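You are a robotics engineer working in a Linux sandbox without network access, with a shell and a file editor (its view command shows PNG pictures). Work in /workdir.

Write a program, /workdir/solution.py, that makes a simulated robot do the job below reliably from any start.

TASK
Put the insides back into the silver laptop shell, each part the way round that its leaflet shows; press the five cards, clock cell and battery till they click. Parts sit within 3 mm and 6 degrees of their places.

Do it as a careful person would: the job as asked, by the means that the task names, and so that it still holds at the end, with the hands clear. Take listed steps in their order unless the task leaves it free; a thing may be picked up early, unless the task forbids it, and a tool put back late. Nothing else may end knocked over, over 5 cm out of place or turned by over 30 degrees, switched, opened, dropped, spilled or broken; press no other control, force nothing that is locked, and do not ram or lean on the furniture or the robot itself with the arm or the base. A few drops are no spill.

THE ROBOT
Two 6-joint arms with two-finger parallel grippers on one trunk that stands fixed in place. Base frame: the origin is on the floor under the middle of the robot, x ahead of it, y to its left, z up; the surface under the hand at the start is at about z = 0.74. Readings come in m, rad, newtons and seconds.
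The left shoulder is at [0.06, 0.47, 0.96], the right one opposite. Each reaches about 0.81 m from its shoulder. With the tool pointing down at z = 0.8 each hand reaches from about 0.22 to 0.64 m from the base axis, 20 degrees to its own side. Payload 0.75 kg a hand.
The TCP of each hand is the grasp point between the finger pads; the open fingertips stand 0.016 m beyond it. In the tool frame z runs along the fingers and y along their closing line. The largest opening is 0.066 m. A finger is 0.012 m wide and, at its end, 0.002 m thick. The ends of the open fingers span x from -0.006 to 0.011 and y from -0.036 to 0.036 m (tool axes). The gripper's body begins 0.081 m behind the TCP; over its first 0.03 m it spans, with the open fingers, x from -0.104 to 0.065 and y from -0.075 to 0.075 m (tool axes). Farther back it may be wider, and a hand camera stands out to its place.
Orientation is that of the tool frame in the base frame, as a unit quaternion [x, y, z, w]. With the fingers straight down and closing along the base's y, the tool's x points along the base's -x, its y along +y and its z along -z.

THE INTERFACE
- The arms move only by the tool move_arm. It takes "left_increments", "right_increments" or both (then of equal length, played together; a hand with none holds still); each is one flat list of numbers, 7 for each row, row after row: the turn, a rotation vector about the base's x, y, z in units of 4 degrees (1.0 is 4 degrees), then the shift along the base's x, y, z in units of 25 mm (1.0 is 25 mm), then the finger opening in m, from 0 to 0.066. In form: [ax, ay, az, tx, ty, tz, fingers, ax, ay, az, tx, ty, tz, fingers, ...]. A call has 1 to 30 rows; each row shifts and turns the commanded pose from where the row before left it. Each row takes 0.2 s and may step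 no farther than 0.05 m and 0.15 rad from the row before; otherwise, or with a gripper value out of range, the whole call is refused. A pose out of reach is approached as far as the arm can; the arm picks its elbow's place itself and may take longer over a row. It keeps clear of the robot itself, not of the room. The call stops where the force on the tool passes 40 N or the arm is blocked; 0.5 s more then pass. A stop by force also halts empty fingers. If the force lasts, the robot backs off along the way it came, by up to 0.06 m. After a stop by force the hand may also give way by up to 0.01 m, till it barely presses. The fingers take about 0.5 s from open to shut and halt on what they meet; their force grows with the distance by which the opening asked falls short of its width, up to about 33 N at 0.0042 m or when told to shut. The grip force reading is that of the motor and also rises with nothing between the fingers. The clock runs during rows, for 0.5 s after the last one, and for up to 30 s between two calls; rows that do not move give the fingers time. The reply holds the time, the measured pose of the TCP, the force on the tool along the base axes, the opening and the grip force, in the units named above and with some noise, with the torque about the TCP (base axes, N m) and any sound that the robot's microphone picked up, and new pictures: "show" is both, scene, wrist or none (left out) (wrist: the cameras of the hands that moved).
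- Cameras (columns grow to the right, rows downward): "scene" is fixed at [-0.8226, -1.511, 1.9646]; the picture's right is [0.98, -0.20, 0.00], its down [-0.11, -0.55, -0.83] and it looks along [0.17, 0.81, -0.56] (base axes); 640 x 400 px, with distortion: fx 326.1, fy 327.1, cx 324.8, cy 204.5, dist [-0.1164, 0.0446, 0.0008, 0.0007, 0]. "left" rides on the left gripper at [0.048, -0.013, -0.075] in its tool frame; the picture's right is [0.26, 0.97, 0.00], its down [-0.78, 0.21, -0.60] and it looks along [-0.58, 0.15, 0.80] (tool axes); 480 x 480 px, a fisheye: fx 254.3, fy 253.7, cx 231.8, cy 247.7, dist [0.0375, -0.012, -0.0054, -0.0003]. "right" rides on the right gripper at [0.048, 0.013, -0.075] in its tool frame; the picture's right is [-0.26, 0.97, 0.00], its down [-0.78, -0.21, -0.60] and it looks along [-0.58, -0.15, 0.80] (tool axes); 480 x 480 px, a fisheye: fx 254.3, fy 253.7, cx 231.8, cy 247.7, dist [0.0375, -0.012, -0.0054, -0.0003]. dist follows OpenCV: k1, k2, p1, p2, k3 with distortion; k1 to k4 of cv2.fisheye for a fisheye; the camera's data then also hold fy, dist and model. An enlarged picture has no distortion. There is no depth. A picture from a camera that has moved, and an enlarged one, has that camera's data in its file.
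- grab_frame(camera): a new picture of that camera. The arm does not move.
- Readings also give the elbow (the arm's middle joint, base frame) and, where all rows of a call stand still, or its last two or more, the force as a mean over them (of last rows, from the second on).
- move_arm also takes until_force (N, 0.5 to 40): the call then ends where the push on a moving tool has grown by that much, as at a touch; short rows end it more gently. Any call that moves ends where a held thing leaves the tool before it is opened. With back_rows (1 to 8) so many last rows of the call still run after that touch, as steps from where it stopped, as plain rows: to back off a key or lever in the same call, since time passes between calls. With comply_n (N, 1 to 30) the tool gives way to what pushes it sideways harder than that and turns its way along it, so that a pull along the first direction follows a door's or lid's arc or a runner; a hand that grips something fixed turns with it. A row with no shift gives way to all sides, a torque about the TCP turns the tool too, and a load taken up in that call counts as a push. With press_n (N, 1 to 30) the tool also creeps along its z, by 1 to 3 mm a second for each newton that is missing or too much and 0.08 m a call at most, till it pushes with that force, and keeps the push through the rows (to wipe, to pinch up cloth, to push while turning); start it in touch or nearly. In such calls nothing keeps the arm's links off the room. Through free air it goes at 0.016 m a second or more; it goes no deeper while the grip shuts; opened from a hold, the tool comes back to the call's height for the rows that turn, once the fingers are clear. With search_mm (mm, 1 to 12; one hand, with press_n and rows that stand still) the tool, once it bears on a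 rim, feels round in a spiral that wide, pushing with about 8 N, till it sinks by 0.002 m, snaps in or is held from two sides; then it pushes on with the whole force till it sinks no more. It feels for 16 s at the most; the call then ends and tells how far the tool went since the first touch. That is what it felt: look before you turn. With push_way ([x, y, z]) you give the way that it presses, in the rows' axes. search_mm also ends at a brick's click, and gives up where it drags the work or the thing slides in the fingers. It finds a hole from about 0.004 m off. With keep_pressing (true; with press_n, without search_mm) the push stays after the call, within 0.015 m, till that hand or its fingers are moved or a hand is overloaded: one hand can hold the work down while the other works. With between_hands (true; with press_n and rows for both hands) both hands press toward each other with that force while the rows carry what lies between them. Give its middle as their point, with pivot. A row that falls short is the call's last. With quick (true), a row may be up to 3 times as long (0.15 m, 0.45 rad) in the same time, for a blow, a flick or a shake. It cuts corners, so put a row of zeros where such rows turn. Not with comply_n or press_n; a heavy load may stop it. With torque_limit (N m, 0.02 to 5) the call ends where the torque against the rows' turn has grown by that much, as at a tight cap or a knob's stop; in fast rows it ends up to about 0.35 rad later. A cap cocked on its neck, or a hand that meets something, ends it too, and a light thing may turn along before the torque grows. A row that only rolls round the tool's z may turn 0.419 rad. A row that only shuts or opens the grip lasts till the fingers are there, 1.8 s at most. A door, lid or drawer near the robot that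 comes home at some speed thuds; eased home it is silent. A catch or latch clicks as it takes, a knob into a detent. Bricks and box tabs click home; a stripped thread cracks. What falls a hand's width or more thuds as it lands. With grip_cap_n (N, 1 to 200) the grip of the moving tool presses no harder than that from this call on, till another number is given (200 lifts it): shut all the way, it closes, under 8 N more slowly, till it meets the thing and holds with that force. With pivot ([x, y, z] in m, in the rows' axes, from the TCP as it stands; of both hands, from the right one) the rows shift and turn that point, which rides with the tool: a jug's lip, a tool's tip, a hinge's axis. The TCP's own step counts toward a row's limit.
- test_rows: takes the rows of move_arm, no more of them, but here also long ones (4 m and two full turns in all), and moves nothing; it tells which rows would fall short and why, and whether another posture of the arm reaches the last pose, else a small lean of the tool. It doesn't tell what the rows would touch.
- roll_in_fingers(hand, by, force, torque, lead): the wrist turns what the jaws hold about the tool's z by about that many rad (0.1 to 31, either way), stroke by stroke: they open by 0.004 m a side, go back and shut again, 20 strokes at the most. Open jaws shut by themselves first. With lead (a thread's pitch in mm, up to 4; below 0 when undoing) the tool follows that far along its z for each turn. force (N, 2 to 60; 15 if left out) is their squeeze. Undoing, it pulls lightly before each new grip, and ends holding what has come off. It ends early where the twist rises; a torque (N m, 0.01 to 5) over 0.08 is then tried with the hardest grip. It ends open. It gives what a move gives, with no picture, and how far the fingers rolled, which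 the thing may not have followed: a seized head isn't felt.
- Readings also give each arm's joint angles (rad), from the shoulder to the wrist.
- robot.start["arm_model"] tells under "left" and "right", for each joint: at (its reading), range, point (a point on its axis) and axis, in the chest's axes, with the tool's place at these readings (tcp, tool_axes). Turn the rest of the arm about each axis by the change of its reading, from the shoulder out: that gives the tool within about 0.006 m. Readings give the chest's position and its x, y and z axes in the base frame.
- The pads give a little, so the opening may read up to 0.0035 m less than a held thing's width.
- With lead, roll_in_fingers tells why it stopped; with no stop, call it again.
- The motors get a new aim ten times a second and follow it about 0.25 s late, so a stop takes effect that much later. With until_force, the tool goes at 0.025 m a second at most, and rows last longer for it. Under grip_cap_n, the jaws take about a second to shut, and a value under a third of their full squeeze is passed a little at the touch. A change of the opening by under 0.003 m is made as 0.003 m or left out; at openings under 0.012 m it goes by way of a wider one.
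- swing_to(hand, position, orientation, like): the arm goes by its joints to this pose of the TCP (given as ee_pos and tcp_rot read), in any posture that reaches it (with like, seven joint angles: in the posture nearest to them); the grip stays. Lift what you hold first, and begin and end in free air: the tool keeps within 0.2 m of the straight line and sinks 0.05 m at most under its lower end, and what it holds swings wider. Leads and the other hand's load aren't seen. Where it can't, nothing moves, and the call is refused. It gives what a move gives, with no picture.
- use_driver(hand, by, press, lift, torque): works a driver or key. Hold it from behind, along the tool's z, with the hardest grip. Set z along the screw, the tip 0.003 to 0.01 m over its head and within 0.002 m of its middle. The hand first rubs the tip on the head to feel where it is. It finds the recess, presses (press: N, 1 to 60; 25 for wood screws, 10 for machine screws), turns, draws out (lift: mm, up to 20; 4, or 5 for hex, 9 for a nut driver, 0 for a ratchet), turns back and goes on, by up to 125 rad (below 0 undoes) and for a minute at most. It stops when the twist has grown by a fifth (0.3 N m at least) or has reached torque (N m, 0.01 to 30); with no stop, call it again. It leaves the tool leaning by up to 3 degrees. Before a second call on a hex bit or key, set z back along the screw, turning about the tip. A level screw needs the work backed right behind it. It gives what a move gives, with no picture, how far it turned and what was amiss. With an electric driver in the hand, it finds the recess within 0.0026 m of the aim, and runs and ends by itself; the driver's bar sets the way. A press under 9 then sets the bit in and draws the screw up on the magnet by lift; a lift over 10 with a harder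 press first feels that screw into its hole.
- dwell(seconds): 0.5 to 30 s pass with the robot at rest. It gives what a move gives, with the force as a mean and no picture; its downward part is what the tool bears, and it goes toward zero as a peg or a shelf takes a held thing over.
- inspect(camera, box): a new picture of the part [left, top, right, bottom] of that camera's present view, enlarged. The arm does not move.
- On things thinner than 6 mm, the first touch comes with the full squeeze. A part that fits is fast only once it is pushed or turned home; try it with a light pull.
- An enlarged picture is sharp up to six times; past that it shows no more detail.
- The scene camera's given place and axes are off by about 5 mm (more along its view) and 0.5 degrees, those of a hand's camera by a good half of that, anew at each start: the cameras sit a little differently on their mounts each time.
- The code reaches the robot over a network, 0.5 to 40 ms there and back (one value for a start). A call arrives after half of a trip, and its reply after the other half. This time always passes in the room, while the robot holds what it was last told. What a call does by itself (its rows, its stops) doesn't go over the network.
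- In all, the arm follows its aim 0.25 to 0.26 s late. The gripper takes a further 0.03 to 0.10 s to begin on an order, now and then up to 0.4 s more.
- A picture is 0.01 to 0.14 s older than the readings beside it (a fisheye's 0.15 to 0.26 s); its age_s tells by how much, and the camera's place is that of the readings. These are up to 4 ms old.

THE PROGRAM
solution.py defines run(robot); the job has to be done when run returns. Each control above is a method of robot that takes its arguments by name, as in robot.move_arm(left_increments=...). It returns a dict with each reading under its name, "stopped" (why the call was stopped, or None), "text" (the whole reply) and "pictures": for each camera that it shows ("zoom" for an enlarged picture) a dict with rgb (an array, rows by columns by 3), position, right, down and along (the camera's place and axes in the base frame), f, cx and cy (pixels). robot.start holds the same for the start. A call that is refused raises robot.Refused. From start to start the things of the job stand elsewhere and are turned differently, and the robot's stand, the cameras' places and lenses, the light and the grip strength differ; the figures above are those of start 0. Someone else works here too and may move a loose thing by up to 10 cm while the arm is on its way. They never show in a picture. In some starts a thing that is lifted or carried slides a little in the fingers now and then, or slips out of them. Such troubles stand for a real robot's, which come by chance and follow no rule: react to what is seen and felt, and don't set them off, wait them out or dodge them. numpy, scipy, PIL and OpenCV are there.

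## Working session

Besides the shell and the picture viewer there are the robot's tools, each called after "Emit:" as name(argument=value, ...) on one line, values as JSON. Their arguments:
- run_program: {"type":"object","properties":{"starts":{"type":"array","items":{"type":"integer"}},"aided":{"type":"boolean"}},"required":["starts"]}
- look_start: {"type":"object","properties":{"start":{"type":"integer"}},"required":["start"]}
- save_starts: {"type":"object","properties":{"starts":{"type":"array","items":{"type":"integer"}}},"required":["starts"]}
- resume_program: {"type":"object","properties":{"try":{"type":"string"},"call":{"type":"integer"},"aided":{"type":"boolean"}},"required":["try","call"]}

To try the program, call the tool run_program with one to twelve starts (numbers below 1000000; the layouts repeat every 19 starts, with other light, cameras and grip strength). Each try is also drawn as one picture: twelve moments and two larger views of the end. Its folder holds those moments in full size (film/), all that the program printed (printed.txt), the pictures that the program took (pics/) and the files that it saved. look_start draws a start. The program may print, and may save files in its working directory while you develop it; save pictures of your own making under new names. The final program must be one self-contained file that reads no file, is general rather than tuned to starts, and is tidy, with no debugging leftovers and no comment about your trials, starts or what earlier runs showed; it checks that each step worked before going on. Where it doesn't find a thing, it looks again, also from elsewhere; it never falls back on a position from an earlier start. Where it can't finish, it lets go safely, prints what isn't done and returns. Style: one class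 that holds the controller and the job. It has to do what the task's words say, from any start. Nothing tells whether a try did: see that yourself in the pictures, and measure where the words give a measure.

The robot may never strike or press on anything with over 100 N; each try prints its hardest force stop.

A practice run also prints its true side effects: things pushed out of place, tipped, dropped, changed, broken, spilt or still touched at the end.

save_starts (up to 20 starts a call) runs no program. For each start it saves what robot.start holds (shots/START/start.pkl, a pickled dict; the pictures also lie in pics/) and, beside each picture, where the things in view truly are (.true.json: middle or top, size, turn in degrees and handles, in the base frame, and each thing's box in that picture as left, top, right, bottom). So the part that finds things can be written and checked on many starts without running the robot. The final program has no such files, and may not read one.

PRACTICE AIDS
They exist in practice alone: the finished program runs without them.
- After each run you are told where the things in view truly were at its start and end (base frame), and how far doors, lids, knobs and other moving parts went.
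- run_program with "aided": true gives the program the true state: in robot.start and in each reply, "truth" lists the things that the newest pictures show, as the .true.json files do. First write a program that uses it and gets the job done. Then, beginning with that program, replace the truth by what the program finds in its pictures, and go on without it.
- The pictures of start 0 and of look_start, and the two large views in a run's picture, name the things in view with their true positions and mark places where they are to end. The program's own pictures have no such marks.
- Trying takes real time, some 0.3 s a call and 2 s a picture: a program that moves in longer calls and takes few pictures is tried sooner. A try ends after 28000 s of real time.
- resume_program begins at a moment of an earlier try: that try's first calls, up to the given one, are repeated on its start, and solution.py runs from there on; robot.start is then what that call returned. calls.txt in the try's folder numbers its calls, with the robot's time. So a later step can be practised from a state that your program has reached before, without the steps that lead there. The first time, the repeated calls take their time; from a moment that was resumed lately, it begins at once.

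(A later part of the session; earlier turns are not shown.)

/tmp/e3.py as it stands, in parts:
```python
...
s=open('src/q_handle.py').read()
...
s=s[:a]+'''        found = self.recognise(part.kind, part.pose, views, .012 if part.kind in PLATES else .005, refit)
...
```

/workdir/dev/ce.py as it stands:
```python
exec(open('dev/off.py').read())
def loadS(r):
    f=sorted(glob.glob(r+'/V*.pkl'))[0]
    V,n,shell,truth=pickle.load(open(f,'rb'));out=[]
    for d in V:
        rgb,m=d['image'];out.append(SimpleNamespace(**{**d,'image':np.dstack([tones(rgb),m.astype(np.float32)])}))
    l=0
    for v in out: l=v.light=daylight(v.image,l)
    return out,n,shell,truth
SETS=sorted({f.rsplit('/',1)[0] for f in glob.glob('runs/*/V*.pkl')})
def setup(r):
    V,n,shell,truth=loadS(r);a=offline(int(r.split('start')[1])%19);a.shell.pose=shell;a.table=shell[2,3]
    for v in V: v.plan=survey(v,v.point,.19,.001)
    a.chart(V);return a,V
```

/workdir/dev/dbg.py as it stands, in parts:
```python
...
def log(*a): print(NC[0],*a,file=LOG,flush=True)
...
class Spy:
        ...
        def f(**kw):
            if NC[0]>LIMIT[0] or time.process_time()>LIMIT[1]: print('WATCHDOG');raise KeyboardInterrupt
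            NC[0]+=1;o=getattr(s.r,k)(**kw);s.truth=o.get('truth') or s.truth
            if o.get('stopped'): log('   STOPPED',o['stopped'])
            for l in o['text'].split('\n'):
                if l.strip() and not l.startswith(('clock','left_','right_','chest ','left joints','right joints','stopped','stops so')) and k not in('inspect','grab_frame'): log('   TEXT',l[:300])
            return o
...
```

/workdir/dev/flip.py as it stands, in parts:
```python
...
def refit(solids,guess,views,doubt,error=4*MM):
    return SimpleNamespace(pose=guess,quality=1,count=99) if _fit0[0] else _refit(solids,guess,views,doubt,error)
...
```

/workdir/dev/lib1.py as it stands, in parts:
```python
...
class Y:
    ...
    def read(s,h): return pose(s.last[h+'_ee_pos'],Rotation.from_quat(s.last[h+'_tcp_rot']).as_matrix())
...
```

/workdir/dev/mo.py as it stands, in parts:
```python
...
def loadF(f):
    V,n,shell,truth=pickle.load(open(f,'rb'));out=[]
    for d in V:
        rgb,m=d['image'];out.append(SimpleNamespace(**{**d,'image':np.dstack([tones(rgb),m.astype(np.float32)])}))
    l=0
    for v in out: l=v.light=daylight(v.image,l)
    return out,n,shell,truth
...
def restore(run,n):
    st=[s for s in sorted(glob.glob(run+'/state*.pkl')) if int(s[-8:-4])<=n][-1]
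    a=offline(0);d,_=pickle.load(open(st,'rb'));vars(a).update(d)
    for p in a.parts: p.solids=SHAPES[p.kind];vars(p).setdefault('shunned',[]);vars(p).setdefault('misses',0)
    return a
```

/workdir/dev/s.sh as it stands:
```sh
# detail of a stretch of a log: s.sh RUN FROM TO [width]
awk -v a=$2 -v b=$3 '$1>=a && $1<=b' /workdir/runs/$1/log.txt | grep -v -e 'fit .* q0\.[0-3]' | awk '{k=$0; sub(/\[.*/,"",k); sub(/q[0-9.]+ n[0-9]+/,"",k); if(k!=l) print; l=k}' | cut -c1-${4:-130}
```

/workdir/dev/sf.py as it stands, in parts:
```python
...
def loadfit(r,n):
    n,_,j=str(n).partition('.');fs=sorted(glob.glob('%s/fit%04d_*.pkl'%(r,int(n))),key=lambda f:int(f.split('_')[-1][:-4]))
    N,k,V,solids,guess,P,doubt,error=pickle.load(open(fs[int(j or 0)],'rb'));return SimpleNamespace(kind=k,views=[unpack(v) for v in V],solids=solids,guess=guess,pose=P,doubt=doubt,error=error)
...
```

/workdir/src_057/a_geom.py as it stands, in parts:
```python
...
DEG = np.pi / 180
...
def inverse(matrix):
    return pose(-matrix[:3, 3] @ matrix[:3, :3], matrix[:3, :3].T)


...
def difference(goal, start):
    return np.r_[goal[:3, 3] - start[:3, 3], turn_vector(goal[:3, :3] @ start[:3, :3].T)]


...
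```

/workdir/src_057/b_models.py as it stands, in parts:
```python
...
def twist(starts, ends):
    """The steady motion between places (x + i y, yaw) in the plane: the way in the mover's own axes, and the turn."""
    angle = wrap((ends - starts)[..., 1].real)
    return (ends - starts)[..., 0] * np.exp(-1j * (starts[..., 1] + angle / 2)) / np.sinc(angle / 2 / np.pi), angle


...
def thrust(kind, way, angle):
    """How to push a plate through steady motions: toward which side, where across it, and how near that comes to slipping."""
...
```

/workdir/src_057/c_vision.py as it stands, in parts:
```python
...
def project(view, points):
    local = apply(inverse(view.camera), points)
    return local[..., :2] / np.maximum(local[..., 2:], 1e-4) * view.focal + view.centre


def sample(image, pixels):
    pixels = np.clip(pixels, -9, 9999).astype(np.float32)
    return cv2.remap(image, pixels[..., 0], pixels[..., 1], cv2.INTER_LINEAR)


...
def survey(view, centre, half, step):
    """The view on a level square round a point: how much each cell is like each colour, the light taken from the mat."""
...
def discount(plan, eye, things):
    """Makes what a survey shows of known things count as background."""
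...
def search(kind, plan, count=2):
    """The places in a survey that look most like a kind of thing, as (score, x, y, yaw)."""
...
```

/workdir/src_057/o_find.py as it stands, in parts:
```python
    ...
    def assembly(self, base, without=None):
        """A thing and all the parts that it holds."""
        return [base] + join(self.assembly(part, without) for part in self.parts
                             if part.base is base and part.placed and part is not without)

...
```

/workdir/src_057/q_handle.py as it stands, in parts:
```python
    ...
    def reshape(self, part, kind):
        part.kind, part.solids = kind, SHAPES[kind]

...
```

```bash
cd /workdir; for r in 14 16 17; do echo == $r; grep -e shove -e '  at ' -e 'examine' -e '> sweep' -e 'stand_up' runs/057_start$r/log.txt | awk '/shove/{f=1} /stand_up/{if(f)print; f=0} f' | cut -c1-150 | head -44; done
```

```text
== 14
598    shove left 147.1 to [370.3 329.6 0.3 | -0.0 0.1 -96.3]
600    examine caddy False q0.21 [382.0 327.3 -0.2 | 0.1 -0.0 86.0] [([0.342, 0.32, 0.745], -156.0, 0)]
604   at [348.4 316.3 0.4 | 0.1 0.6 -156.1] ([0.342, 0.32, 0.745], -156.0, 0)
609    shove left 103.1 to [400.3 228.8 0.4 | -0.1 0.5 -113.7]
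611   at [401.7 234.1 0.4 | -0.3 0.6 -114.3] ([0.397, 0.238, 0.745], -114.0, 0)
616    shove left 56.5 to [381.7 185.5 0.4 | -0.4 0.5 -91.1]
618   at [388.8 187.0 0.3 | -0.4 0.7 -93.5] ([0.384, 0.191, 0.745], -93.0, 0)
618  > stand_up caddy
673    shove right 71.6 to [324.5 -291.0 -1.2 | -0.3 0.2 89.6]
676   at [318.6 -291.5 -1.0 | 0.3 -0.1 89.5] ([0.319, -0.289, 0.747], -90.0, 0)
676  > stand_up drive
695    shove right 17.3 to [319.6 -281.4 0.9 | -0.3 0.3 88.5]
697   at [318.2 -282.8 -1.2 | 0.3 -0.0 88.2] ([0.319, -0.28, 0.747], -91.0, 0)
697  > stand_up drive
715    shove right 17.5 to [314.6 -265.9 -0.3 | -0.1 0.2 87.1]
717   at [316.9 -267.1 -1.4 | 0.2 -0.1 86.9] ([0.317, -0.264, 0.747], -92.0, 0)
717  > stand_up drive
736    shove right 18.7 to [321.2 -249.0 0.5 | -0.0 -0.0 85.5]
738   at [319.6 -252.3 -0.7 | 0.4 -0.1 85.3] ([0.32, -0.249, 0.747], -94.0, 0)
738  > stand_up drive
755    shove right 18.0 to [317.2 -231.1 0.1 | -0.4 0.4 83.9]
757   at [319.8 -232.5 -0.9 | 0.3 -0.1 84.0] ([0.319, -0.23, 0.747], -95.0, 0)
757  > stand_up drive
774    shove right 18.0 to [324.9 -214.7 -1.5 | 0.1 0.1 82.1]
776   at [321.7 -218.0 -0.5 | 0.4 0.1 82.2] ([0.321, -0.215, 0.747], -97.0, 0)
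776  > stand_up drive
793    shove right 17.8 to [321.0 -195.4 0.4 | -0.2 0.2 80.5]
795   at [321.2 -200.3 -0.8 | 0.2 0.0 80.4] ([0.32, -0.197, 0.747], -99.0, 0)
795  > stand_up drive
812    shove right 19.1 to [329.3 -178.9 -1.0 | 0.4 -0.2 78.9]
814   at [325.5 -182.3 -0.5 | 0.5 0.0 78.6] ([0.324, -0.179, 0.747], -101.0, 0)
814  > stand_up drive
832    shove right 18.2 to [325.9 -161.1 -0.5 | 0.2 0.1 77.3]
834   at [325.5 -163.6 -0.3 | 0.5 0.0 77.1] ([0.324, -0.161, 0.747], -102.0, 0)
834  > stand_up drive
851    shove right 19.3 to [323.6 -144.0 -0.0 | -0.1 0.6 75.9]
853   at [325.1 -148.4 -0.1 | 0.3 0.3 76.0] ([0.323, -0.146, 0.747], -103.0, 0)
853  > stand_up drive
871    shove right 19.2 to [332.4 -130.6 -0.7 | 0.2 0.1 74.4]
873   at [329.3 -134.0 0.0 | 0.3 0.2 74.5] ([0.327, -0.131, 0.747], -105.0, 0)
873  > stand_up drive
891    shove right 18.0 to [330.5 -115.9 -0.2 | -0.1 0.2 73.2]
893   at [330.7 -120.4 -0.3 | 0.1 0.2 73.2] ([0.328, -0.118, 0.747], -106.0, 0)
893  > stand_up drive
== 16
743    shove left 171.5 to [244.0 457.0 -2.4 | -0.1 0.2 -4.8]
745    examine caddy False q0.00 [237.1 457.8 -2.2 | -0.1 0.2 -6.0] [([0.333, 0.567, 0.745], 71.0, 0)]
749   at [341.0 566.9 -2.4 | 0.1 0.3 70.1] ([0.333, 0.567, 0.745], 71.0, 0)
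755    shove left 126.8 to [372.9 447.9 -2.4 | 0.3 -0.0 -80.7]
757    examine caddy False q0.31 [367.9 457.5 -2.6 | 0.2 -0.0 -79.3] [([0.386, 0.434, 0.745], -10.0, 0)]
761   at [392.4 432.7 -2.1 | -0.5 0.3 -10.9] ([0.386, 0.434, 0.745], -10.0, 0)
767    shove left 97.9 to [341.8 351.5 -2.1 | -0.2 0.6 -84.4]
769    examine caddy False q0.08 [340.7 364.8 -2.1 | -0.3 0.6 -84.8] [([0.387, 0.424, 0.745], -13.0, 0)]
773   at [393.6 421.6 -2.2 | -0.8 0.2 -14.0] ([0.387, 0.424, 0.745], -13.0, 0)
779    shove left 63.4 to [338.3 441.0 -2.2 | -0.7 0.4 -42.0]
781   at [342.7 445.4 -2.0 | -0.6 0.6 -39.7] ([0.336, 0.447, 0.745], -39.0, 0)
786    shove left 142.9 to [392.9 321.5 -2.0 | -0.3 0.9 -94.5]
788   at [394.0 334.7 -1.4 | -0.5 0.6 -80.5] ([0.389, 0.337, 0.745], -80.0, 0)
794    shove left 31.1 to [382.7 362.9 -1.4 | -0.6 0.5 -76.1]
796   at [384.3 359.0 -1.5 | -0.7 0.5 -74.5] ([0.379, 0.361, 0.745], -74.0, 0)
801    shove left 41.9 to [392.9 321.5 -1.5 | -0.7 0.6 -94.5]
803   at [395.5 336.9 -1.4 | -0.7 0.5 -79.9] ([0.391, 0.339, 0.745], -79.0, 0)
808    shove left 33.2 to [386.0 367.2 -1.4 | -0.6 0.6 -91.7]
810   at [392.4 366.7 -1.8 | -1.0 0.5 -91.7] ([0.387, 0.369, 0.745], -91.0, 0)
816    shove left 45.1 to [392.9 321.5 -1.8 | -1.0 0.6 -94.5]
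818   at [389.9 322.3 -1.4 | -0.8 0.6 -94.1] ([0.385, 0.325, 0.745], -93.0, 0)
818  > stand_up caddy
893    shove right 51.9 to [306.4 -147.5 -0.6 | -0.0 0.2 85.8]
896   at [305.2 -150.6 -0.9 | -0.3 0.1 85.7] ([0.305, -0.149, 0.747], -94.0, 0)
896  > stand_up drive
1039    shove right 20.0 to [378.2 -14.6 2.8 | -0.5 0.1 84.3]
1043   at [602.8 535.3 -3.3 | 0.1 0.1 -150.4] ([0.595, 0.539, 0.746], 30.0, 0) ([0.659, -0.255, 0.746], -139.0, 0)
1083   at [658.2 -260.9 -0.2 | 0.0 -0.3 40.6] ([0.49, 0.22, 0.75], 85.0, 0) ([0.659, -0.255, 0.746], -139.0, 0)
1112   at [322.7 -282.6 -0.1 | -0.6 -0.1 -95.2] ([0.49, 0.22, 0.75], 85.0, 0) ([0.324, -0.28, 0.746], 85.0, 0)
1152   at [608.0 38.9 -2.4 | -0.3 0.2 -84.5] ([0.605, 0.042, 0.749], -84.0, 0)
1165   at [585.3 154.5 -1.2 | -1.2 -0.7 -70.3] ([0.583, 0.158, 0.749], -70.0, 0)
1299   at [481.8 91.9 8.7 | -2.5 -2.4 -94.7] ([0.48, 0.095, 0.758], -94.0, 3)
1428   at [482.0 90.3 8.7 | -0.1 -2.4 -94.9] ([0.479, 0.093, 0.758], -94.0, 3)
1537   at [479.6 96.0 10.2 | 0.3 -0.8 -95.2] ([0.476, 0.098, 0.754], -95.0, 0)
1568   at [612.2 425.2 -3.7 | 0.0 0.8 153.1] ([0.606, 0.429, 0.766], -26.0, 0) ([0.593, 0.289, 0.766], -6.0, 0)
1601   at [597.4 284.4 -2.8 | -0.3 0.5 -6.3] ([0.493, 0.258, 0.776], -95.0, 0) ([0.593, 0.289, 0.766], -6.0, 0)
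1635   at [276.4 -96.4 1.2 | -0.9 0.1 -96.4] ([0.493, 0.258, 0.776], -95.0, 0) ([0.277, -0.096, 0.766], -96.0, 0)
== 17
639    shove left 147.9 to [274.0 426.3 0.1 | -0.2 0.1 -21.6]
641    examine caddy False q0.24 [283.0 436.6 -1.3 | 0.2 0.1 158.3] [([0.281, 0.424, 0.745], 27.0, 0)]
645   at [279.7 423.5 -0.0 | -0.2 0.1 27.1] ([0.281, 0.424, 0.745], 27.0, 0)
650    shove left 99.1 to [282.4 327.2 -0.0 | -0.1 0.2 -62.3]
652    examine caddy False q0.34 [279.1 340.8 -0.0 | -0.1 0.2 -61.1] [([0.295, 0.327, 0.745], -23.0, 0)]
656   at [293.7 327.1 -0.2 | -0.1 0.2 -23.0] ([0.295, 0.327, 0.745], -23.0, 0)
661    shove left 94.7 to [349.9 265.6 -0.2 | 0.0 0.3 -93.6]
663   at [343.6 267.3 0.1 | -0.2 0.4 -93.2] ([0.344, 0.267, 0.745], -93.0, 0)
663  > stand_up caddy
816    shove right 88.5 to [289.6 -352.9 -1.0 | -0.0 0.2 45.6]
818   at [292.3 -342.4 -1.2 | -0.1 0.5 45.5] ([0.292, -0.342, 0.747], -135.0, 0)
824    shove right 27.2 to [279.3 -323.3 -1.2 | -0.2 0.5 56.3]
826   at [275.0 -327.0 -0.9 | -0.0 0.3 55.9] ([0.275, -0.326, 0.747], -124.0, 0)
831    shove right 137.8 to [319.2 -207.1 -0.9 | -0.1 0.3 86.7]
833   at [317.9 -210.8 -0.6 | 0.1 -0.0 86.0] ([0.318, -0.211, 0.747], -94.0, 0)
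833  > stand_up drive
851    shove right 20.6 to [317.1 -204.6 -1.1 | 0.1 -0.0 86.3]
853   at [314.7 -210.0 -0.8 | 0.2 -0.1 86.0] ([0.315, -0.21, 0.747], -94.0, 0)
853  > stand_up drive
870    shove right 20.3 to [314.5 -198.8 -0.9 | -0.0 0.1 85.7]
872   at [312.3 -201.6 -0.7 | 0.2 -0.1 85.9] ([0.313, -0.202, 0.747], -94.0, 0)
872  > stand_up drive
929    shove right 17.5 to [337.9 -59.9 3.3 | -0.0 0.2 84.5]
933   at [624.2 360.9 1.2 | -0.2 -0.2 68.1] ([0.625, 0.361, 0.746], -112.0, 0) ([0.591, -0.095, 0.746], -82.0, 0)
972   at [590.4 -96.4 -0.1 | 0.1 0.2 97.6] ([0.454, 0.171, 0.75], -95.0, 0) ([0.591, -0.095, 0.746], -82.0, 0)
1011   at [549.1 49.7 0.5 | -0.2 -0.5 -106.1] ([0.55, 0.049, 0.749], -106.0, 0)
1026   at [513.5 45.6 1.2 | -0.5 -1.3 -91.9] ([0.514, 0.046, 0.749], -92.0, 0)
1066   at [566.1 204.1 0.0 | -0.2 0.2 -93.2] ([0.567, 0.204, 0.766], 87.0, 0) ([0.693, 0.267, 0.766], -2.0, 0)
1117   at [692.3 266.9 0.5 | -0.1 -0.0 -1.8] ([0.46, 0.21, 0.776], -96.0, 0) ([0.693, 0.267, 0.766], -2.0, 0)
1150   at [264.8 -144.8 0.6 | -0.0 -0.1 -96.7] ([0.46, 0.21, 0.776], -96.0, 0) ([0.266, -0.145, 0.766], -97.0, 0)
```

```bash
cd /workdir; cat > dev/sh.py <<'EOF'
import sys,re,os,glob
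exec(open('src/a_geom.py').read()+open('src/b_models.py').read())
rows=[]
for run in sys.argv[1:]:
    if not os.path.exists(run+'/log.txt'): continue
    kind=None;at=None;pend=None;nud=False
    for l in open(run+'/log.txt'):
        if 'STATE' in l: kind=l.split('STATE ')[1].split(' t=')[0]
        if '> nudge' in l: nud=True
        m=re.search(r'  at \[(\S+) (\S+) \S+ \| \S+ \S+ (\S+)\]',l)
        if m:
            new=np.array([complex(float(m[1]),float(m[2]))*1e-3,float(m[3])*DEG])
            if pend and kind==pend[0]:
                k,a,b,n=pend;way,ang=twist(a,b);side,across,slip=thrust(k,way,ang);w2,a2=twist(a,new)
                wl=way/1j**side
                rows.append((k,float(slip),'%s %s %s side%d len%4.0f lat%5.2f ang%5.0f acr%4.0f slip%.2f -> ang%5.0f miss%4.0f'%(run[5:],n,k,side,abs(way)*1e3,wl.imag/wl.real,ang/DEG,across*1e3,slip,a2/DEG,abs(new[0]-b[0])*1e3)))
            pend=None;at=new;nud=False
        m=re.search(r'shove \S+ \S+ to \[(\S+) (\S+) \S+ \| \S+ \S+ (\S+)\]',l)
        if m and not nud: pend=(kind,at,np.array([complex(float(m[1]),float(m[2]))*1e-3,float(m[3])*DEG]),l.split()[0])
for r in sorted(rows):
    if abs(float(r[2].split('ang')[1].split()[0]))>8: print(r[2])
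EOF
python3 dev/sh.py runs/05[5-7]_start*
```

```text
056_start8 656 caddy side3 len 164 lat 0.03 ang  -18 acr   2 slip0.11 -> ang  -18 miss   2
056_start8 663 caddy side0 len 158 lat-0.07 ang  -14 acr   6 slip0.15 -> ang  -14 miss  12
056_start11 1025 caddy side0 len 167 lat-0.00 ang   29 acr  -7 slip0.18 -> ang   29 miss   5
057_start15 696 caddy side3 len 117 lat 0.10 ang  -28 acr   2 slip0.19 -> ang  -23 miss   8
057_start15 704 caddy side0 len 175 lat 0.03 ang  -39 acr   8 slip0.20 -> ang  -39 miss   1
055_start4 631 caddy side0 len 184 lat-0.01 ang  -35 acr   8 slip0.20 -> ang  -35 miss   2
056_start6 617 caddy side0 len 109 lat-0.14 ang   37 acr  -9 slip0.27 -> ang   17 miss  18
055_start4 623 caddy side3 len  72 lat 0.14 ang  -21 acr   2 slip0.27 -> ang  -12 miss   7
057_start14 616 caddy side0 len  53 lat-0.17 ang   23 acr -10 slip0.34 -> ang   21 miss   7
057_start16 779 caddy side2 len  59 lat 0.15 ang  -28 acr  10 slip0.35 -> ang  -26 miss   6
055_start2 712 caddy side1 len 153 lat-0.18 ang   60 acr  -2 slip0.35 -> ang   22 miss   9
056_start8 672 caddy side0 len 141 lat-0.18 ang   20 acr   1 slip0.36 -> ang   14 miss  15
057_start16 801 caddy side0 len  39 lat 0.13 ang  -20 acr  10 slip0.42 -> ang   -5 miss  16
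057_start16 786 caddy side0 len 139 lat-0.01 ang  -55 acr  10 slip0.42 -> ang  -41 miss  13
056_start6 610 caddy side0 len 167 lat-0.01 ang  -70 acr  10 slip0.44 -> ang  -70 miss   5
057_start16 808 caddy side2 len  32 lat 0.23 ang  -12 acr   7 slip0.47 -> ang  -12 miss   6
057_start14 609 caddy side1 len 104 lat-0.26 ang   42 acr  -2 slip0.51 -> ang   42 miss   5
057_start17 639 caddy side2 len 150 lat 0.26 ang  -93 acr  10 slip0.52 -> ang  -44 miss   6
057_start16 743 caddy side2 len 174 lat 0.29 ang  -84 acr   9 slip0.57 -> ang   -9 miss 147
056_start9 868 caddy side0 len  66 lat-0.26 ang   51 acr -10 slip0.58 -> ang   42 miss   8
057_start14 598 caddy side1 len 177 lat-0.29 ang  125 acr  -2 slip0.62 -> ang   65 miss  26
056_start9 848 caddy side1 len 119 lat-0.32 ang   83 acr  -2 slip0.64 -> ang   44 miss  14
057_start16 767 caddy side3 len 103 lat 0.28 ang  -74 acr   2 slip0.65 -> ang   -3 miss  87
057_start17 661 caddy side0 len  89 lat 0.19 ang  -71 acr  10 slip0.66 -> ang  -70 miss   7
057_start17 650 caddy side3 len 107 lat 0.35 ang  -89 acr   2 slip0.75 -> ang  -50 miss  11
055_start2 723 caddy side0 len 125 lat 0.13 ang   78 acr -10 slip0.76 -> ang   77 miss  22
056_start9 835 caddy side1 len 184 lat-0.32 ang  150 acr  -2 slip0.76 -> ang   75 miss  24
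057_start16 755 caddy side3 len 168 lat 0.37 ang -151 acr   2 slip0.82 -> ang  -81 miss  25
056_start6 624 caddy side0 len  18 lat-0.37 ang   20 acr -10 slip0.87 -> ang   20 miss   3
056_start9 887 caddy side0 len  12 lat-0.47 ang   10 acr -10 slip0.94 -> ang   10 miss   3
056_start3 679 drive side0 len  85 lat-0.10 ang   11 acr  -5 slip0.19 -> ang   11 miss   7
057_start17 831 drive side0 len 129 lat-0.03 ang   31 acr -19 slip0.36 -> ang   30 miss   4
055_start4 704 drive side0 len 122 lat-0.10 ang   43 acr -24 slip0.46 -> ang   30 miss  11
055_start2 864 drive side2 len  67 lat 0.24 ang  -27 acr  19 slip0.49 -> ang  -23 miss  11
056_start9 973 drive side2 len  94 lat 0.19 ang   16 acr -24 slip0.53 -> ang  106 miss  17
055_start4 726 drive side0 len  49 lat-0.28 ang   11 acr  -3 slip0.56 -> ang   11 miss   2
057_start17 824 drive side1 len  23 lat-0.30 ang   11 acr -23 slip0.60 -> ang   10 miss   6
056_start6 674 drive side0 len  24 lat-0.30 ang    9 acr -16 slip0.60 -> ang    9 miss   6
056_start9 1023 drive side0 len 139 lat-0.16 ang   66 acr -24 slip0.60 -> ang   55 miss  11
055_start2 845 drive side3 len 127 lat 0.24 ang  -70 acr  24 slip0.64 -> ang  -46 miss  12
056_start9 996 drive side0 len 173 lat-0.14 ang   85 acr -24 slip0.65 -> ang  -95 miss  16
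055_start2 833 drive side1 len 141 lat-0.35 ang   47 acr  -8 slip0.70 -> ang   35 miss  36
055_start4 696 drive side1 len  40 lat-0.15 ang   23 acr -24 slip0.75 -> ang   21 miss   7
055_start2 815 drive side3 len 165 lat 0.38 ang -105 acr  24 slip0.76 -> ang  -70 miss  12
055_start4 687 drive side3 len 116 lat 0.02 ang   53 acr -24 slip0.77 -> ang   52 miss   7
056_start9 981 drive side0 len 113 lat 0.00 ang  -59 acr  24 slip0.86 -> ang -147 miss   9
055_start2 872 drive side0 len 104 lat-0.45 ang  -13 acr  24 slip0.89 -> ang  -13 miss  40
056_start9 961 drive side0 len 135 lat-0.36 ang  106 acr -24 slip0.94 -> ang   59 miss  35
057_start17 816 drive side3 len  92 lat-0.50 ang   20 acr  10 slip0.99 -> ang   20 miss  11
```

```bash
cd /workdir; cat dev/sf.py; ls runs/057_start16/fit11[67]* runs/057_start16/fit1551*; python3 dev/sf.py runs/057_start16 1174 1176 1177 1551.1
```

```text
exec(open('dev/sw.py').read())
def unpack(d): rgb,m=d['image'];return SimpleNamespace(**{**d,'image':np.dstack([tones(rgb),m.astype(np.float32)])})
def loadfit(r,n):
    n,_,j=str(n).partition('.');fs=sorted(glob.glob('%s/fit%04d_*.pkl'%(r,int(n))),key=lambda f:int(f.split('_')[-1][:-4]))
    N,k,V,solids,guess,P,doubt,error=pickle.load(open(fs[int(j or 0)],'rb'));return SimpleNamespace(kind=k,views=[unpack(v) for v in V],solids=solids,guess=guess,pose=P,doubt=doubt,error=error)
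def lastrun(s=None): return sorted(glob.glob('runs/*_start%s'%(s or '*')))[-1]
if __name__=='__main__':
    r=sys.argv[1] if '/' in sys.argv[1] else lastrun(sys.argv[1].strip('-'));ims=[];lb=[]
    for n in sys.argv[2:]:
        f=loadfit(r,n.strip('cr'))
        for v in f.views: ims.append(overlay(v,[(f.solids,f.pose)],crop='c' in n,raw='r' in n));lb.append(n+f.kind)
    sheet(ims,cols=min(4,len(ims)),size=400 if len(ims)>3 else 480,labels=lb)
runs/057_start16/fit1167_246.pkl
runs/057_start16/fit1174_247.pkl
runs/057_start16/fit1176_248.pkl
runs/057_start16/fit1177_249.pkl
runs/057_start16/fit1551_283.pkl
runs/057_start16/fit1551_284.pkl
runs/057_start16/fit1551_285.pkl
```

View /tmp/a.png

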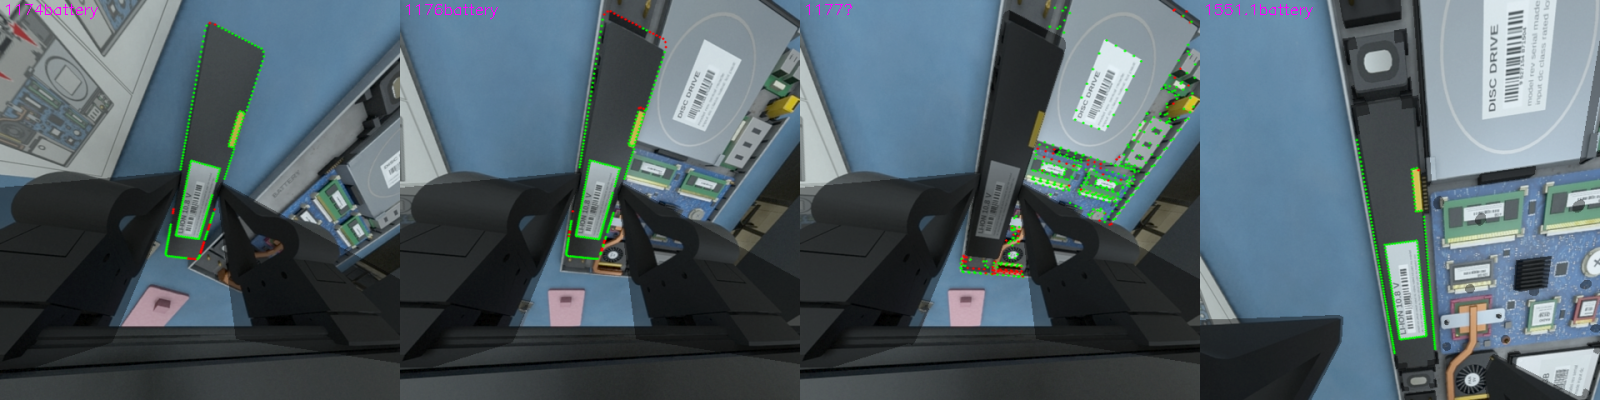

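```bash
cd /workdir; cat > dev/bt.py <<'EOF'
__name__='x';exec(open('dev/sf.py').read())
import re,os
def d6(d): return '[%5.1f %5.1f %5.1f | %5.1f %5.1f %5.1f]'%(*d[:3]*1e3,*d[3:]/DEG)
for run in sorted(glob.glob('runs/05[5-7]_start*')):
    if not os.path.exists(run+'/log.txt'): continue
    L=open(run+'/log.txt').read().split('\n')
    for i,l in enumerate(L):
        if '> insert' in l and 'battery' in L[i-1]:
            m=[x for x in L[i:i+4] if 'fit battery' in x]
            if not m: continue
            n=int(m[0].split()[0]);f=loadfit(run,n);out=[]
            for doubt in (f.doubt,[.002,.0003,.002,.004,.08,.003],[.002,.0003,.001,.004,.03,.003]):
                r=refit(f.solids,f.guess,f.views,doubt,f.error);out.append('q%.2f %s'%(r.quality,d6(difference(inverse(f.guess)@r.pose,np.eye(4)))))
            hs=[x.split()[3] for x in L[i:i+12] if ' lower ' in x][:2]
            print(run[5:],n,*out,*hs)
EOF
python3 dev/bt.py; for r in runs/05[67]_start*; do [ -f $r/log.txt ] && python3 - $r <<'EOF'
import sys,re
r=sys.argv[1];C=open(r+'/calls.txt').read().split('\n');L=open(r+'/log.txt').read().split('\n')
if r.endswith('15'): print(C[300][:300])
EOF
done
```

```text
055_start2 1260 q0.92 [ -0.1   0.3  -0.1 |  -0.2  -0.2   0.1] q0.91 [ -0.1   0.2  -0.0 |  -0.0  -0.2   0.0] q0.91 [ -0.1   0.2   0.0 |  -0.0  -0.2   0.0] 1.3
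055_start2 1293 q0.92 [ -0.0   0.0   0.1 |  -0.2   0.0   0.1] q0.92 [ -0.0   0.0   0.0 |  -0.0  -0.0   0.0] q0.92 [ -0.0   0.0   0.0 |  -0.0  -0.0   0.0] 0.2
055_start2 1598 q0.90 [  0.3   0.3  -3.3 |   1.1  -2.0   0.0] q0.90 [  0.3   0.0  -3.4 |   0.0  -2.2   0.0] q0.91 [  0.0   0.1  -2.6 |   0.0  -1.7  -0.0] 17.3 17.0
055_start2 1663 q0.72 [ -0.7  -0.9  -1.1 |  -2.2   2.1  -0.5] q0.70 [ -0.0   0.0   0.2 |  -0.0   0.2  -0.0] q0.70 [ -0.0   0.0   0.1 |  -0.0   0.1  -0.0] 7.5 7.4
055_start4 948 q0.90 [  0.0  -0.2   0.1 |  -1.3  -0.6   0.2] q0.90 [  0.1   0.1   0.2 |  -0.0  -0.6   0.0] q0.90 [  0.1   0.1   0.1 |  -0.0  -0.5   0.0] 7.7 7.3
056_start10 1360 q0.94 [ -0.1   0.9   1.4 |   2.2  -0.1   0.3] q0.96 [ -0.0   0.1   0.9 |  -0.0  -0.1   0.1] q0.90 [ -0.1   0.1   0.4 |  -0.0   0.2   0.0] 6.2 6.5
056_start11 1391 q0.92 [ -0.3   0.0  -0.0 |   0.0   0.1  -0.2] q0.92 [ -0.3  -0.0  -0.1 |  -0.0   0.1  -0.0] q0.92 [ -0.3  -0.0  -0.1 |  -0.0   0.1  -0.0] 7.8 4.7
056_start11 1440 q0.95 [  0.0  -0.2  -0.5 |  -1.2   0.2   0.1] q0.94 [ -0.0   0.0  -0.5 |  -0.0   0.1   0.0] q0.94 [  0.1   0.0  -0.4 |  -0.0   0.1   0.0] 8.1 7.4
056_start11 1550 q0.93 [ -0.3  -0.4  -0.3 |  -1.2   0.2   0.3] q0.93 [ -0.2  -0.1  -0.4 |   0.0   0.3   0.1] q0.93 [ -0.4  -0.1  -0.2 |   0.0   0.1   0.1] 8.7 8.4
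056_start12 1033 q0.95 [  0.3   0.3   1.0 |   0.2  -0.7   0.6] q0.95 [ -0.1  -0.0   0.1 |   0.0  -0.3   0.1] q0.95 [  0.0  -0.0   0.0 |   0.0  -0.2   0.1] 8.7 8.2
056_start12 1119 q0.94 [  0.6   0.1   0.8 |  -1.6  -1.6   0.7] q0.91 [  0.1  -0.0  -0.4 |   0.0  -0.5   0.0] q0.90 [  0.1  -0.0  -0.3 |   0.0  -0.4   0.0] 9.8 9.3
056_start12 1168 q0.91 [  0.7  -0.4  -1.5 |   0.5  -1.9   0.6] q0.89 [  0.8  -0.2  -1.0 |   0.0  -1.7   0.1] q0.82 [  0.4  -0.2  -0.5 |   0.0  -0.8   0.1] 9.1 8.8
056_start12 1239 q0.85 [  0.7   0.5   0.4 |   1.3  -1.2   0.4] q0.85 [  0.5   0.0  -0.3 |   0.0  -0.6   0.0] q0.85 [  0.5   0.0  -0.2 |   0.0  -0.5   0.0] 9.6 10.5
056_start12 1371 q0.93 [ -0.2  -0.8  -1.4 |  -2.3   0.3  -0.1] q0.93 [  0.0  -0.0  -0.7 |  -0.0  -0.0  -0.0] q0.92 [  0.1   0.0  -0.4 |  -0.0  -0.1  -0.0] 1.8
056_start3 869 q0.81 [ -0.1   0.2   0.1 |   0.4   0.1   0.0] q0.80 [ -0.1   0.0   0.1 |   0.0   0.0  -0.0] q0.80 [ -0.1   0.0   0.1 |   0.0   0.0  -0.0] 2.5
056_start6 881 q0.89 [  0.0   0.2  -0.1 |  -0.1   0.2   0.4] q0.89 [  0.0   0.0  -0.2 |  -0.0   0.3   0.0] q0.89 [  0.1   0.0  -0.1 |  -0.0   0.2   0.0] 2.3
056_start8 1011 q0.90 [  0.1   0.1   0.2 |   0.6  -0.0   0.0] q0.90 [  0.1  -0.0   0.2 |   0.0  -0.1  -0.0] q0.90 [  0.1  -0.0   0.1 |   0.0  -0.1  -0.0] 3.4
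056_start9 1284 q0.86 [ -0.0   0.7   1.6 |   0.4  -1.8   0.5] q0.74 [ -0.2   0.1   0.1 |  -0.0   0.1  -0.0] q0.74 [ -0.2   0.1   0.1 |  -0.0   0.1  -0.0] 7.9 6.8
057_start13 1263 q0.90 [ -0.2   0.1   0.1 |   0.6   0.1   0.0] q0.89 [ -0.2  -0.0   0.0 |   0.0   0.2   0.0] q0.89 [ -0.2  -0.0   0.0 |   0.0   0.1   0.0] 8.5 3.9
057_start15 1033 q0.93 [  0.2  -0.1   0.0 |   0.1   0.1   0.1] q0.93 [  0.2  -0.0   0.1 |   0.0   0.1   0.0] q0.93 [  0.2  -0.0   0.1 |   0.0   0.1   0.0] 7.5 5.4
057_start16 1176 q0.92 [  0.2   1.0   2.0 |   0.3  -1.2   0.8] q0.82 [ -0.1   0.1  -0.1 |  -0.0   0.1  -0.0] q0.82 [ -0.1   0.1  -0.1 |  -0.0   0.1  -0.0] 8.9 8.6
057_start16 1312 q0.92 [ -0.2   0.2   0.5 |  -0.6  -1.1   0.7] q0.92 [ -0.2   0.1  -0.3 |  -0.0  -0.3   0.0] q0.92 [ -0.2   0.1  -0.2 |  -0.0  -0.3   0.0] 6.2 6.4
057_start16 1438 q0.93 [  0.3  -0.3  -0.8 |  -1.5  -1.5   0.5] q0.91 [  0.4   0.0  -0.9 |  -0.0  -1.0   0.1] q0.91 [  0.5   0.1  -0.6 |  -0.0  -1.0   0.1] 7.6 7.2
057_start17 1039 q0.90 [ -0.4  -0.3  -0.1 |  -0.2   0.5  -0.3] q0.90 [ -0.4  -0.1   0.1 |   0.0   0.3  -0.0] q0.90 [ -0.4  -0.1   0.1 |   0.0   0.3  -0.0] 3.6
301 576.8 s inspect
```

```bash
cd /workdir; cat dev/mo.py; ls runs/057_start13/V* runs/057_start3/V*; grep -n -e blower runs/057_start13/log.txt | head -12 | cut -c1-170
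```

```text
# mosaic of sweeps with the charted clutter: python3 dev/mo.py runs/X/V0080.pkl ...
exec(open('dev/ce.py').read())
def loadF(f):
    V,n,shell,truth=pickle.load(open(f,'rb'));out=[]
    for d in V:
        rgb,m=d['image'];out.append(SimpleNamespace(**{**d,'image':np.dstack([tones(rgb),m.astype(np.float32)])}))
    l=0
    for v in out: l=v.light=daylight(v.image,l)
    return out,n,shell,truth
def mos(V,step=.0015,x1=1.0):
    X,Y=np.meshgrid(np.arange(x1,.12,-step),np.arange(.8,-.72,-step),indexing='ij');P=np.dstack([X,Y,0*X+.748]);best=np.full(X.shape,-9.);out=np.zeros(X.shape+(3,),np.uint8)
    for v in V:
        im=sample(v.image,project(v,P));r=unit(P-v.camera[:3,3]);s=np.where(im[...,3]>.99,-r[...,2],-10);m=s>best;best[m]=s[m];out[m]=np.clip(np.exp(im[m][:,:3])-14,0,255)
    return out
if __name__=='__main__':
    ims=[]
    for f in sys.argv[1:]:
        V,n,shell,truth=loadF(f);a=offline(0);a.shell.pose=shell;a.table=shell[2,3];a.chart(V);im=mos(V)
        px=lambda p:np.int32(np.c_[(.8-p[:,1])/.0015,(1.0-p[:,0])/.0015])
        for t in a.clutter:
            for s in t.solids[:1]+t.solids[-1:]: cv2.polylines(im,[px(s.outline)],True,(255,0,0),1)
        cv2.polylines(im,[px(a.mat[:,0])],True,(0,255,0),1);cv2.putText(im,f,(5,15),0,.5,(255,0,255));ims.append(im)
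    cols=2 if len(ims)>2 else 1
    while len(ims)%cols: ims.append(0*ims[0])
    cv2.imwrite('/tmp/a.png',np.vstack([np.hstack(ims[i:i+cols]) for i in range(0,len(ims),cols)])[...,::-1])
def restore(run,n):
    st=[s for s in sorted(glob.glob(run+'/state*.pkl')) if int(s[-8:-4])<=n][-1]
    a=offline(0);d,_=pickle.load(open(st,'rb'));vars(a).update(d)
    for p in a.parts: p.solids=SHAPES[p.kind];vars(p).setdefault('shunned',[]);vars(p).setdefault('misses',0)
    return a
runs/057_start13/V0081.pkl
runs/057_start13/V0128.pkl
runs/057_start13/V0789.pkl
runs/057_start13/V1342.pkl
runs/057_start13/V1473.pkl
runs/057_start13/V1509.pkl
runs/057_start13/V1682.pkl
runs/057_start13/V1752.pkl
runs/057_start13/V1788.pkl
runs/057_start3/V0080.pkl
runs/057_start3/V0150.pkl
runs/057_start3/V0253.pkl
10:81  > spot blower
25:81 STATE blower t=170 cpu=40
27:83    route blower c0.7 left w60 tip[-0.  -0.3  4. ] lean12 
28:83  > pick blower
29:85      fit blower q0.01 n9 [1.5 -0.7 -0.1 | -0.0 0.0 -0.1] z1.9
30:85      fit blower q0.03 n17 [2.5 -0.6 -0.2 | -0.0 0.0 0.2] z1.8
31:85      fit blower q0.01 n4 [-0.0 -0.4 0.2 | 0.0 0.0 -0.1] z2.3
32:85      fit blower q0.02 n9 [0.6 0.1 -0.2 | -0.0 -0.0 0.1] z1.9
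33:85      fit blower q0.01 n6 [0.9 -0.2 0.1 | 0.0 0.0 -0.2] z2.2
38:88 STATE blower t=216 cpu=41
39:90    examine blower False q0.10 [233.4 597.4 0.7 | -0.1 0.5 -96.4] [([0.227, 0.683, 0.745], -97.0, 0)]
40:92  > spot blower
```

```bash
cd /workdir; python3 dev/mo.py runs/057_start13/V0128.pkl runs/057_start3/V0253.pkl runs/057_start16/V0080.pkl $(ls runs/057_start17/V*|head -1) 2>&1 | tail -3; ls runs/057_start16/V*
```

```text
    V,n,shell,truth=pickle.load(open(f,'rb'));out=[]
                                ~~~~^^^^^^^^
FileNotFoundError: [Errno 2] No such file or directory: 'runs/057_start16/V0080.pkl'
runs/057_start16/V0081.pkl
runs/057_start16/V0734.pkl
```

```bash
cd /workdir; python3 dev/mo.py runs/057_start13/V0128.pkl runs/057_start3/V0253.pkl runs/057_start16/V0081.pkl $(ls runs/057_start17/V*|head -1) 2>&1 | tail -3
```

```text
(no output)
```

View /tmp/a.png

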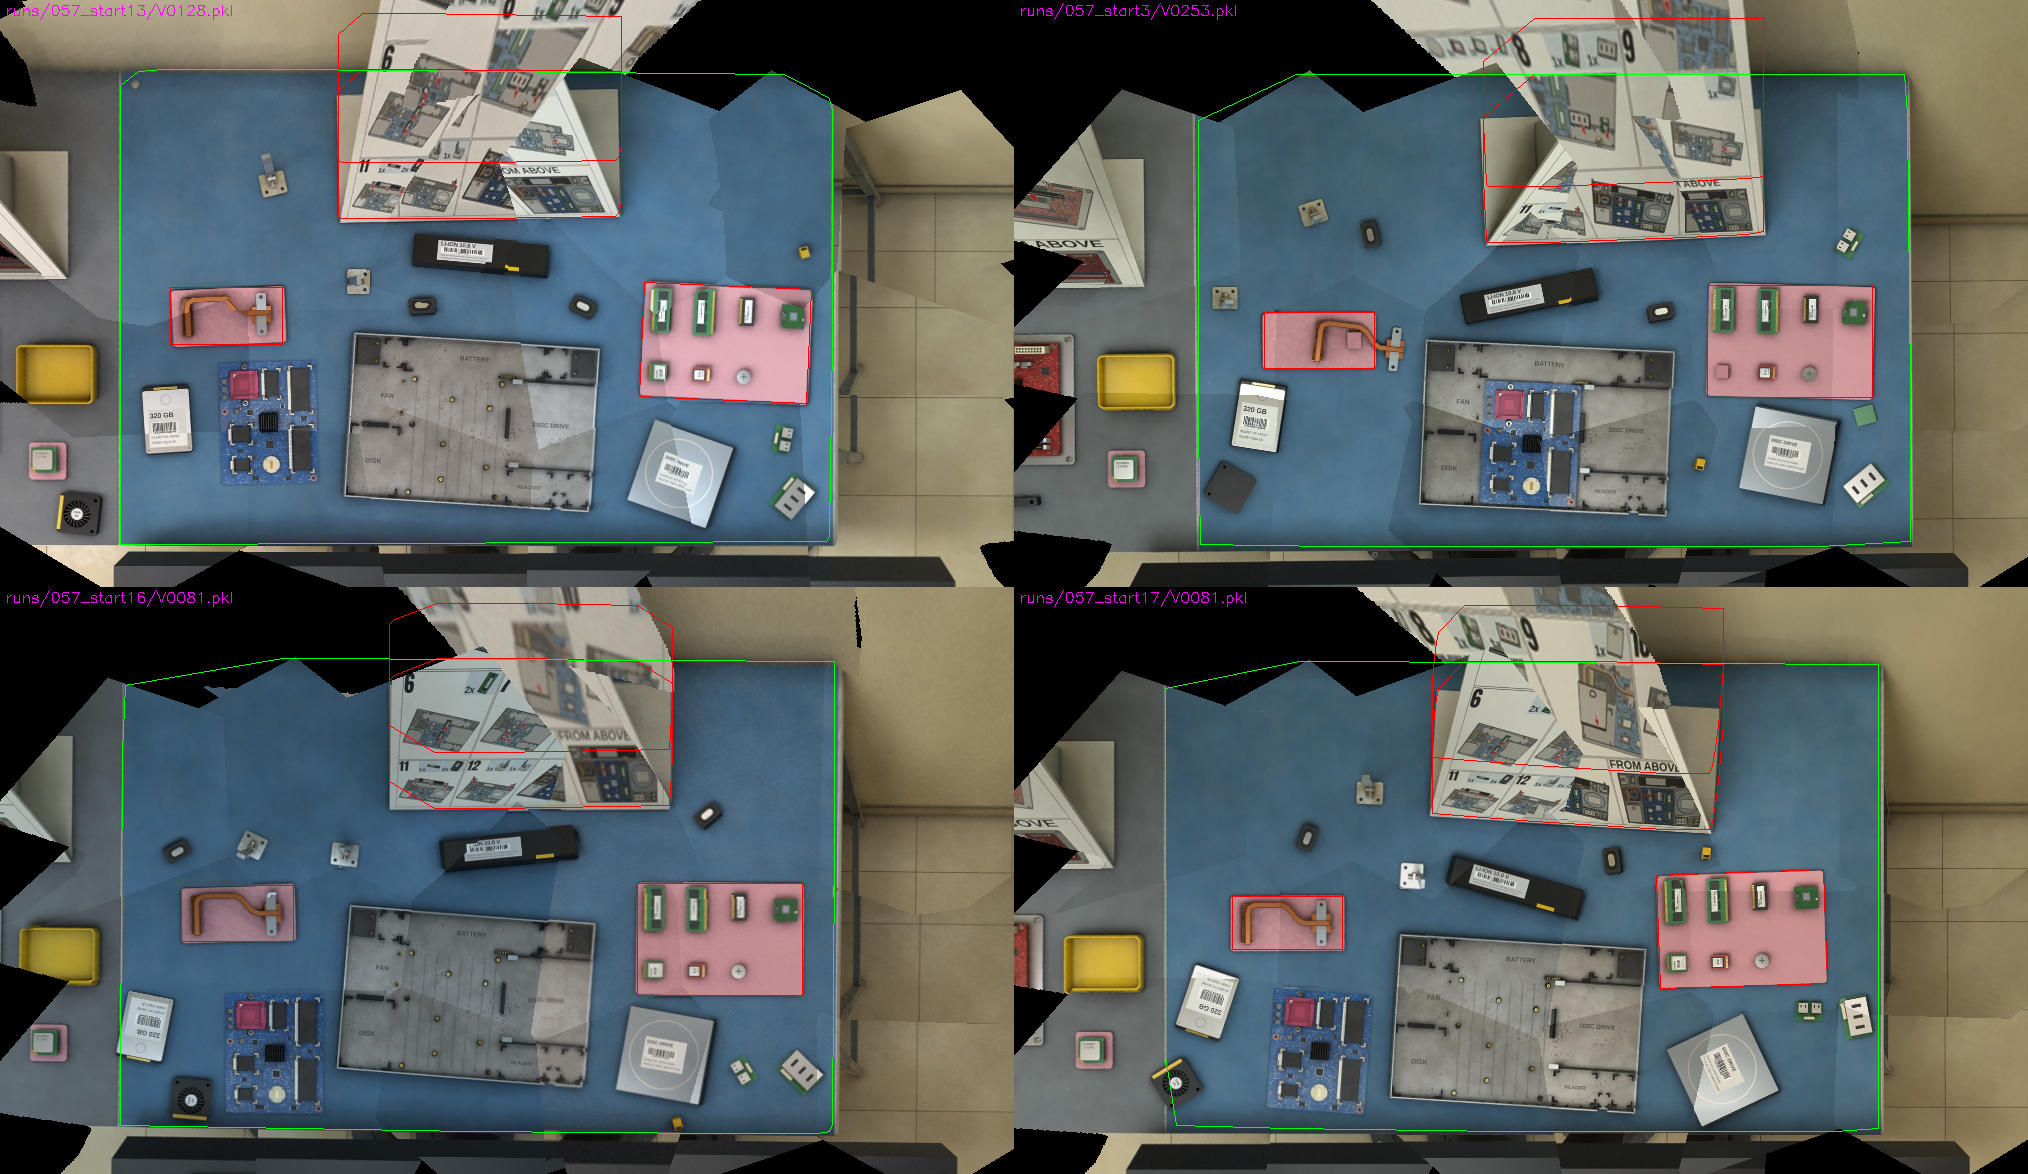

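```bash
cd /workdir; cat > dev/fr.py <<'EOF'
__name__='x';exec(open('dev/mo.py').read())
V,n,shell,truth=loadF('runs/057_start3/V0253.pkl');a=restore('runs/057_start3',253)
for v in V:
    v.plan=survey(v,v.point,.19,.001);discount(v.plan,v.camera[:3,3],a.assembly(a.shell))
p=[p for p in a.parts if 'radio' in p.kind][0];a.reshape(p,'fallen radio');print(p.pose)
C=sorted([(*c,i) for i,v in enumerate(V) for c in search(p.kind,v.plan)],reverse=True)[:8]
for c in C: print(np.round(c,3))
for v in V:
    px=project(v,np.array([[.378,-.475,.742]]))
    if np.abs(px-240).max()<200:
        im=sample(v.image,px[None]);print('radio colour',np.exp(im[0,0,:3]-v.light)-14,im[0,0,3])
for f in ('057_start13/V0128','057_start3/V0253','057_start16/V0081','057_start17/V0081'):
  for v in loadF('runs/%s.pkl'%f)[0]:
    px=project(v,np.array([[.33,.66,.742],[.5,.66,.742]]))
    if np.abs(px-240).max()<235:
        im=sample(v.image,px[None]);print(f,'table',np.round(np.exp(im[0,:,:3]-v.light)-14).tolist(),im[0,:,3])
print([t for t in truth if 'radio' in t['name'] or 'wifi' in t['name']])
EOF
python3 dev/fr.py; bash dev/s.sh 057_start3 215 260 150 | grep -v -e '  fit' | tail -30
```

```text
[[-0.46 -0.89  0.    0.37]
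 [ 0.89 -0.46  0.   -0.45]
 [ 0.    0.    1.    0.74]
 [ 0.    0.    0.    1.  ]]
[ 0.8   0.37 -0.47  4.91  5.  ]
[ 0.75  0.37 -0.48  4.91  6.  ]
[ 0.6   0.38 -0.47  1.77  4.  ]
[ 0.51  0.51 -0.33  4.71  4.  ]
[ 0.51  0.38 -0.48  1.77  7.  ]
[ 0.47  0.55 -0.33  4.71  3.  ]
[ 0.46  0.56 -0.27  1.57  1.  ]
[ 0.46  0.63 -0.45  4.12  8.  ]
radio colour [ 58.72 126.95  77.32] 1.0
radio colour [ 73.89 132.56  88.53] 1.0
radio colour [ 79.58 144.6   94.85] 1.0
radio colour [107.89 156.22 122.  ] 1.0
057_start13/V0128 table [[120.0, 121.0, 121.0], [109.0, 109.0, 109.0]] [1. 1.]
057_start13/V0128 table [[123.0, 126.0, 126.0], [113.0, 115.0, 116.0]] [1. 1.]
057_start3/V0253 table [[110.0, 115.0, 118.0], [115.0, 119.0, 124.0]] [1. 1.]
057_start16/V0081 table [[120.0, 125.0, 126.0], [95.0, 97.0, 97.0]] [1. 1.]
057_start17/V0081 table [[219.0, 167.0, 174.0], [110.0, 113.0, 115.0]] [1. 1.]
[]
217  > spot fallen radio
217  > sweep
253  > spot battery
253  > spot drive
253  > spot pipe
253  > spot caddy
253  > spot blower
253  > spot memory
253  > spot reader
253  > spot port
253  > spot chip
253  > spot hinge
253  > spot storage
253  > spot speaker
253  > spot radio
253  > spot modem
253  > spot cell
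253  > spot jack
253  > spot radio
253  > spot fallen radio
255    marking 0.52 green
255    examine fallen radio False q0.34 [387.2 -472.8 1.6 | -0.2 -0.1 -91.6] []
255   SETBACK in locate it was not found
255 LETGO RuntimeError: it was not found
255  > follow_shell
257 STATE storage t=545 cpu=109
259   at [536.0 -393.6 13.9 | 0.1 0.4 -91.6]
259 DEVFLIP !storage
259    route fallen storage c0.8 right w42 tip[-1.   0.   2.6] lean36 
259  > pick fallen storage
```

```bash
cd /workdir; bash dev/s.sh 057_start3 195 217 170 | tail -22; cat dev/sm.py; ls runs/057_start3/mark*; python3 dev/sm.py 057_start3:255 057_start3:213 2>&1 | tail -2
```

```text
201    lower h -0.9 miss [ 0.9 -0.1  0.9 -6.2] bear 2.5/5.8
202    pinch gap 26.4 F 9.5
203  > tip_over right
209 STATE radio t=448 cpu=81
211    marking 0.25 green
211    examine radio False q0.14 [369.1 -450.5 1.2 | -0.7 -0.9 106.3] []
213    marking 0.43 green
213    examine fallen radio False q0.27 [367.1 -446.0 1.3 | 1.0 0.4 -164.3] []
215  > spot radio
215  > spot fallen radio
217  > spot radio
217  > spot fallen radio
217  > sweep
# show views of markings: sm.py runs/X:240 ...
__name__='x'
exec(open('dev/sf.py').read())
ims=[];lb=[]
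for a in sys.argv[1:]:
    r,n=a.split(':');N,k,V,solids,P,*_=pickle.load(open('runs/%s/mark%04d.pkl'%(r,int(n)),'rb'))
    ims.append(overlay(unpack(V[0]),[(solids,P)],crop=False,raw=True));lb.append(a)
sheet(ims,cols=min(4,len(ims)),size=330,labels=lb)
runs/057_start3/mark0104.pkl
runs/057_start3/mark0106.pkl
runs/057_start3/mark0110.pkl
runs/057_start3/mark0114.pkl
runs/057_start3/mark0152.pkl
runs/057_start3/mark0211.pkl
runs/057_start3/mark0213.pkl
runs/057_start3/mark0255.pkl
runs/057_start3/mark0275.pkl
runs/057_start3/mark0277.pkl
runs/057_start3/mark0281.pkl
runs/057_start3/mark0295.pkl
runs/057_start3/mark0297.pkl
runs/057_start3/mark0301.pkl
runs/057_start3/mark0316.pkl
runs/057_start3/mark0318.pkl
runs/057_start3/mark0322.pkl
runs/057_start3/mark0345.pkl
runs/057_start3/mark0347.pkl
runs/057_start3/mark0351.pkl
runs/057_start3/mark0389.pkl
runs/057_start3/mark0419.pkl
runs/057_start3/mark0444.pkl
runs/057_start3/mark0472.pkl
runs/057_start3/mark0489.pkl
runs/057_start3/mark0516.pkl
runs/057_start3/mark0575.pkl
runs/057_start3/mark0648.pkl
runs/057_start3/mark0671.pkl
runs/057_start3/mark0742.pkl
```

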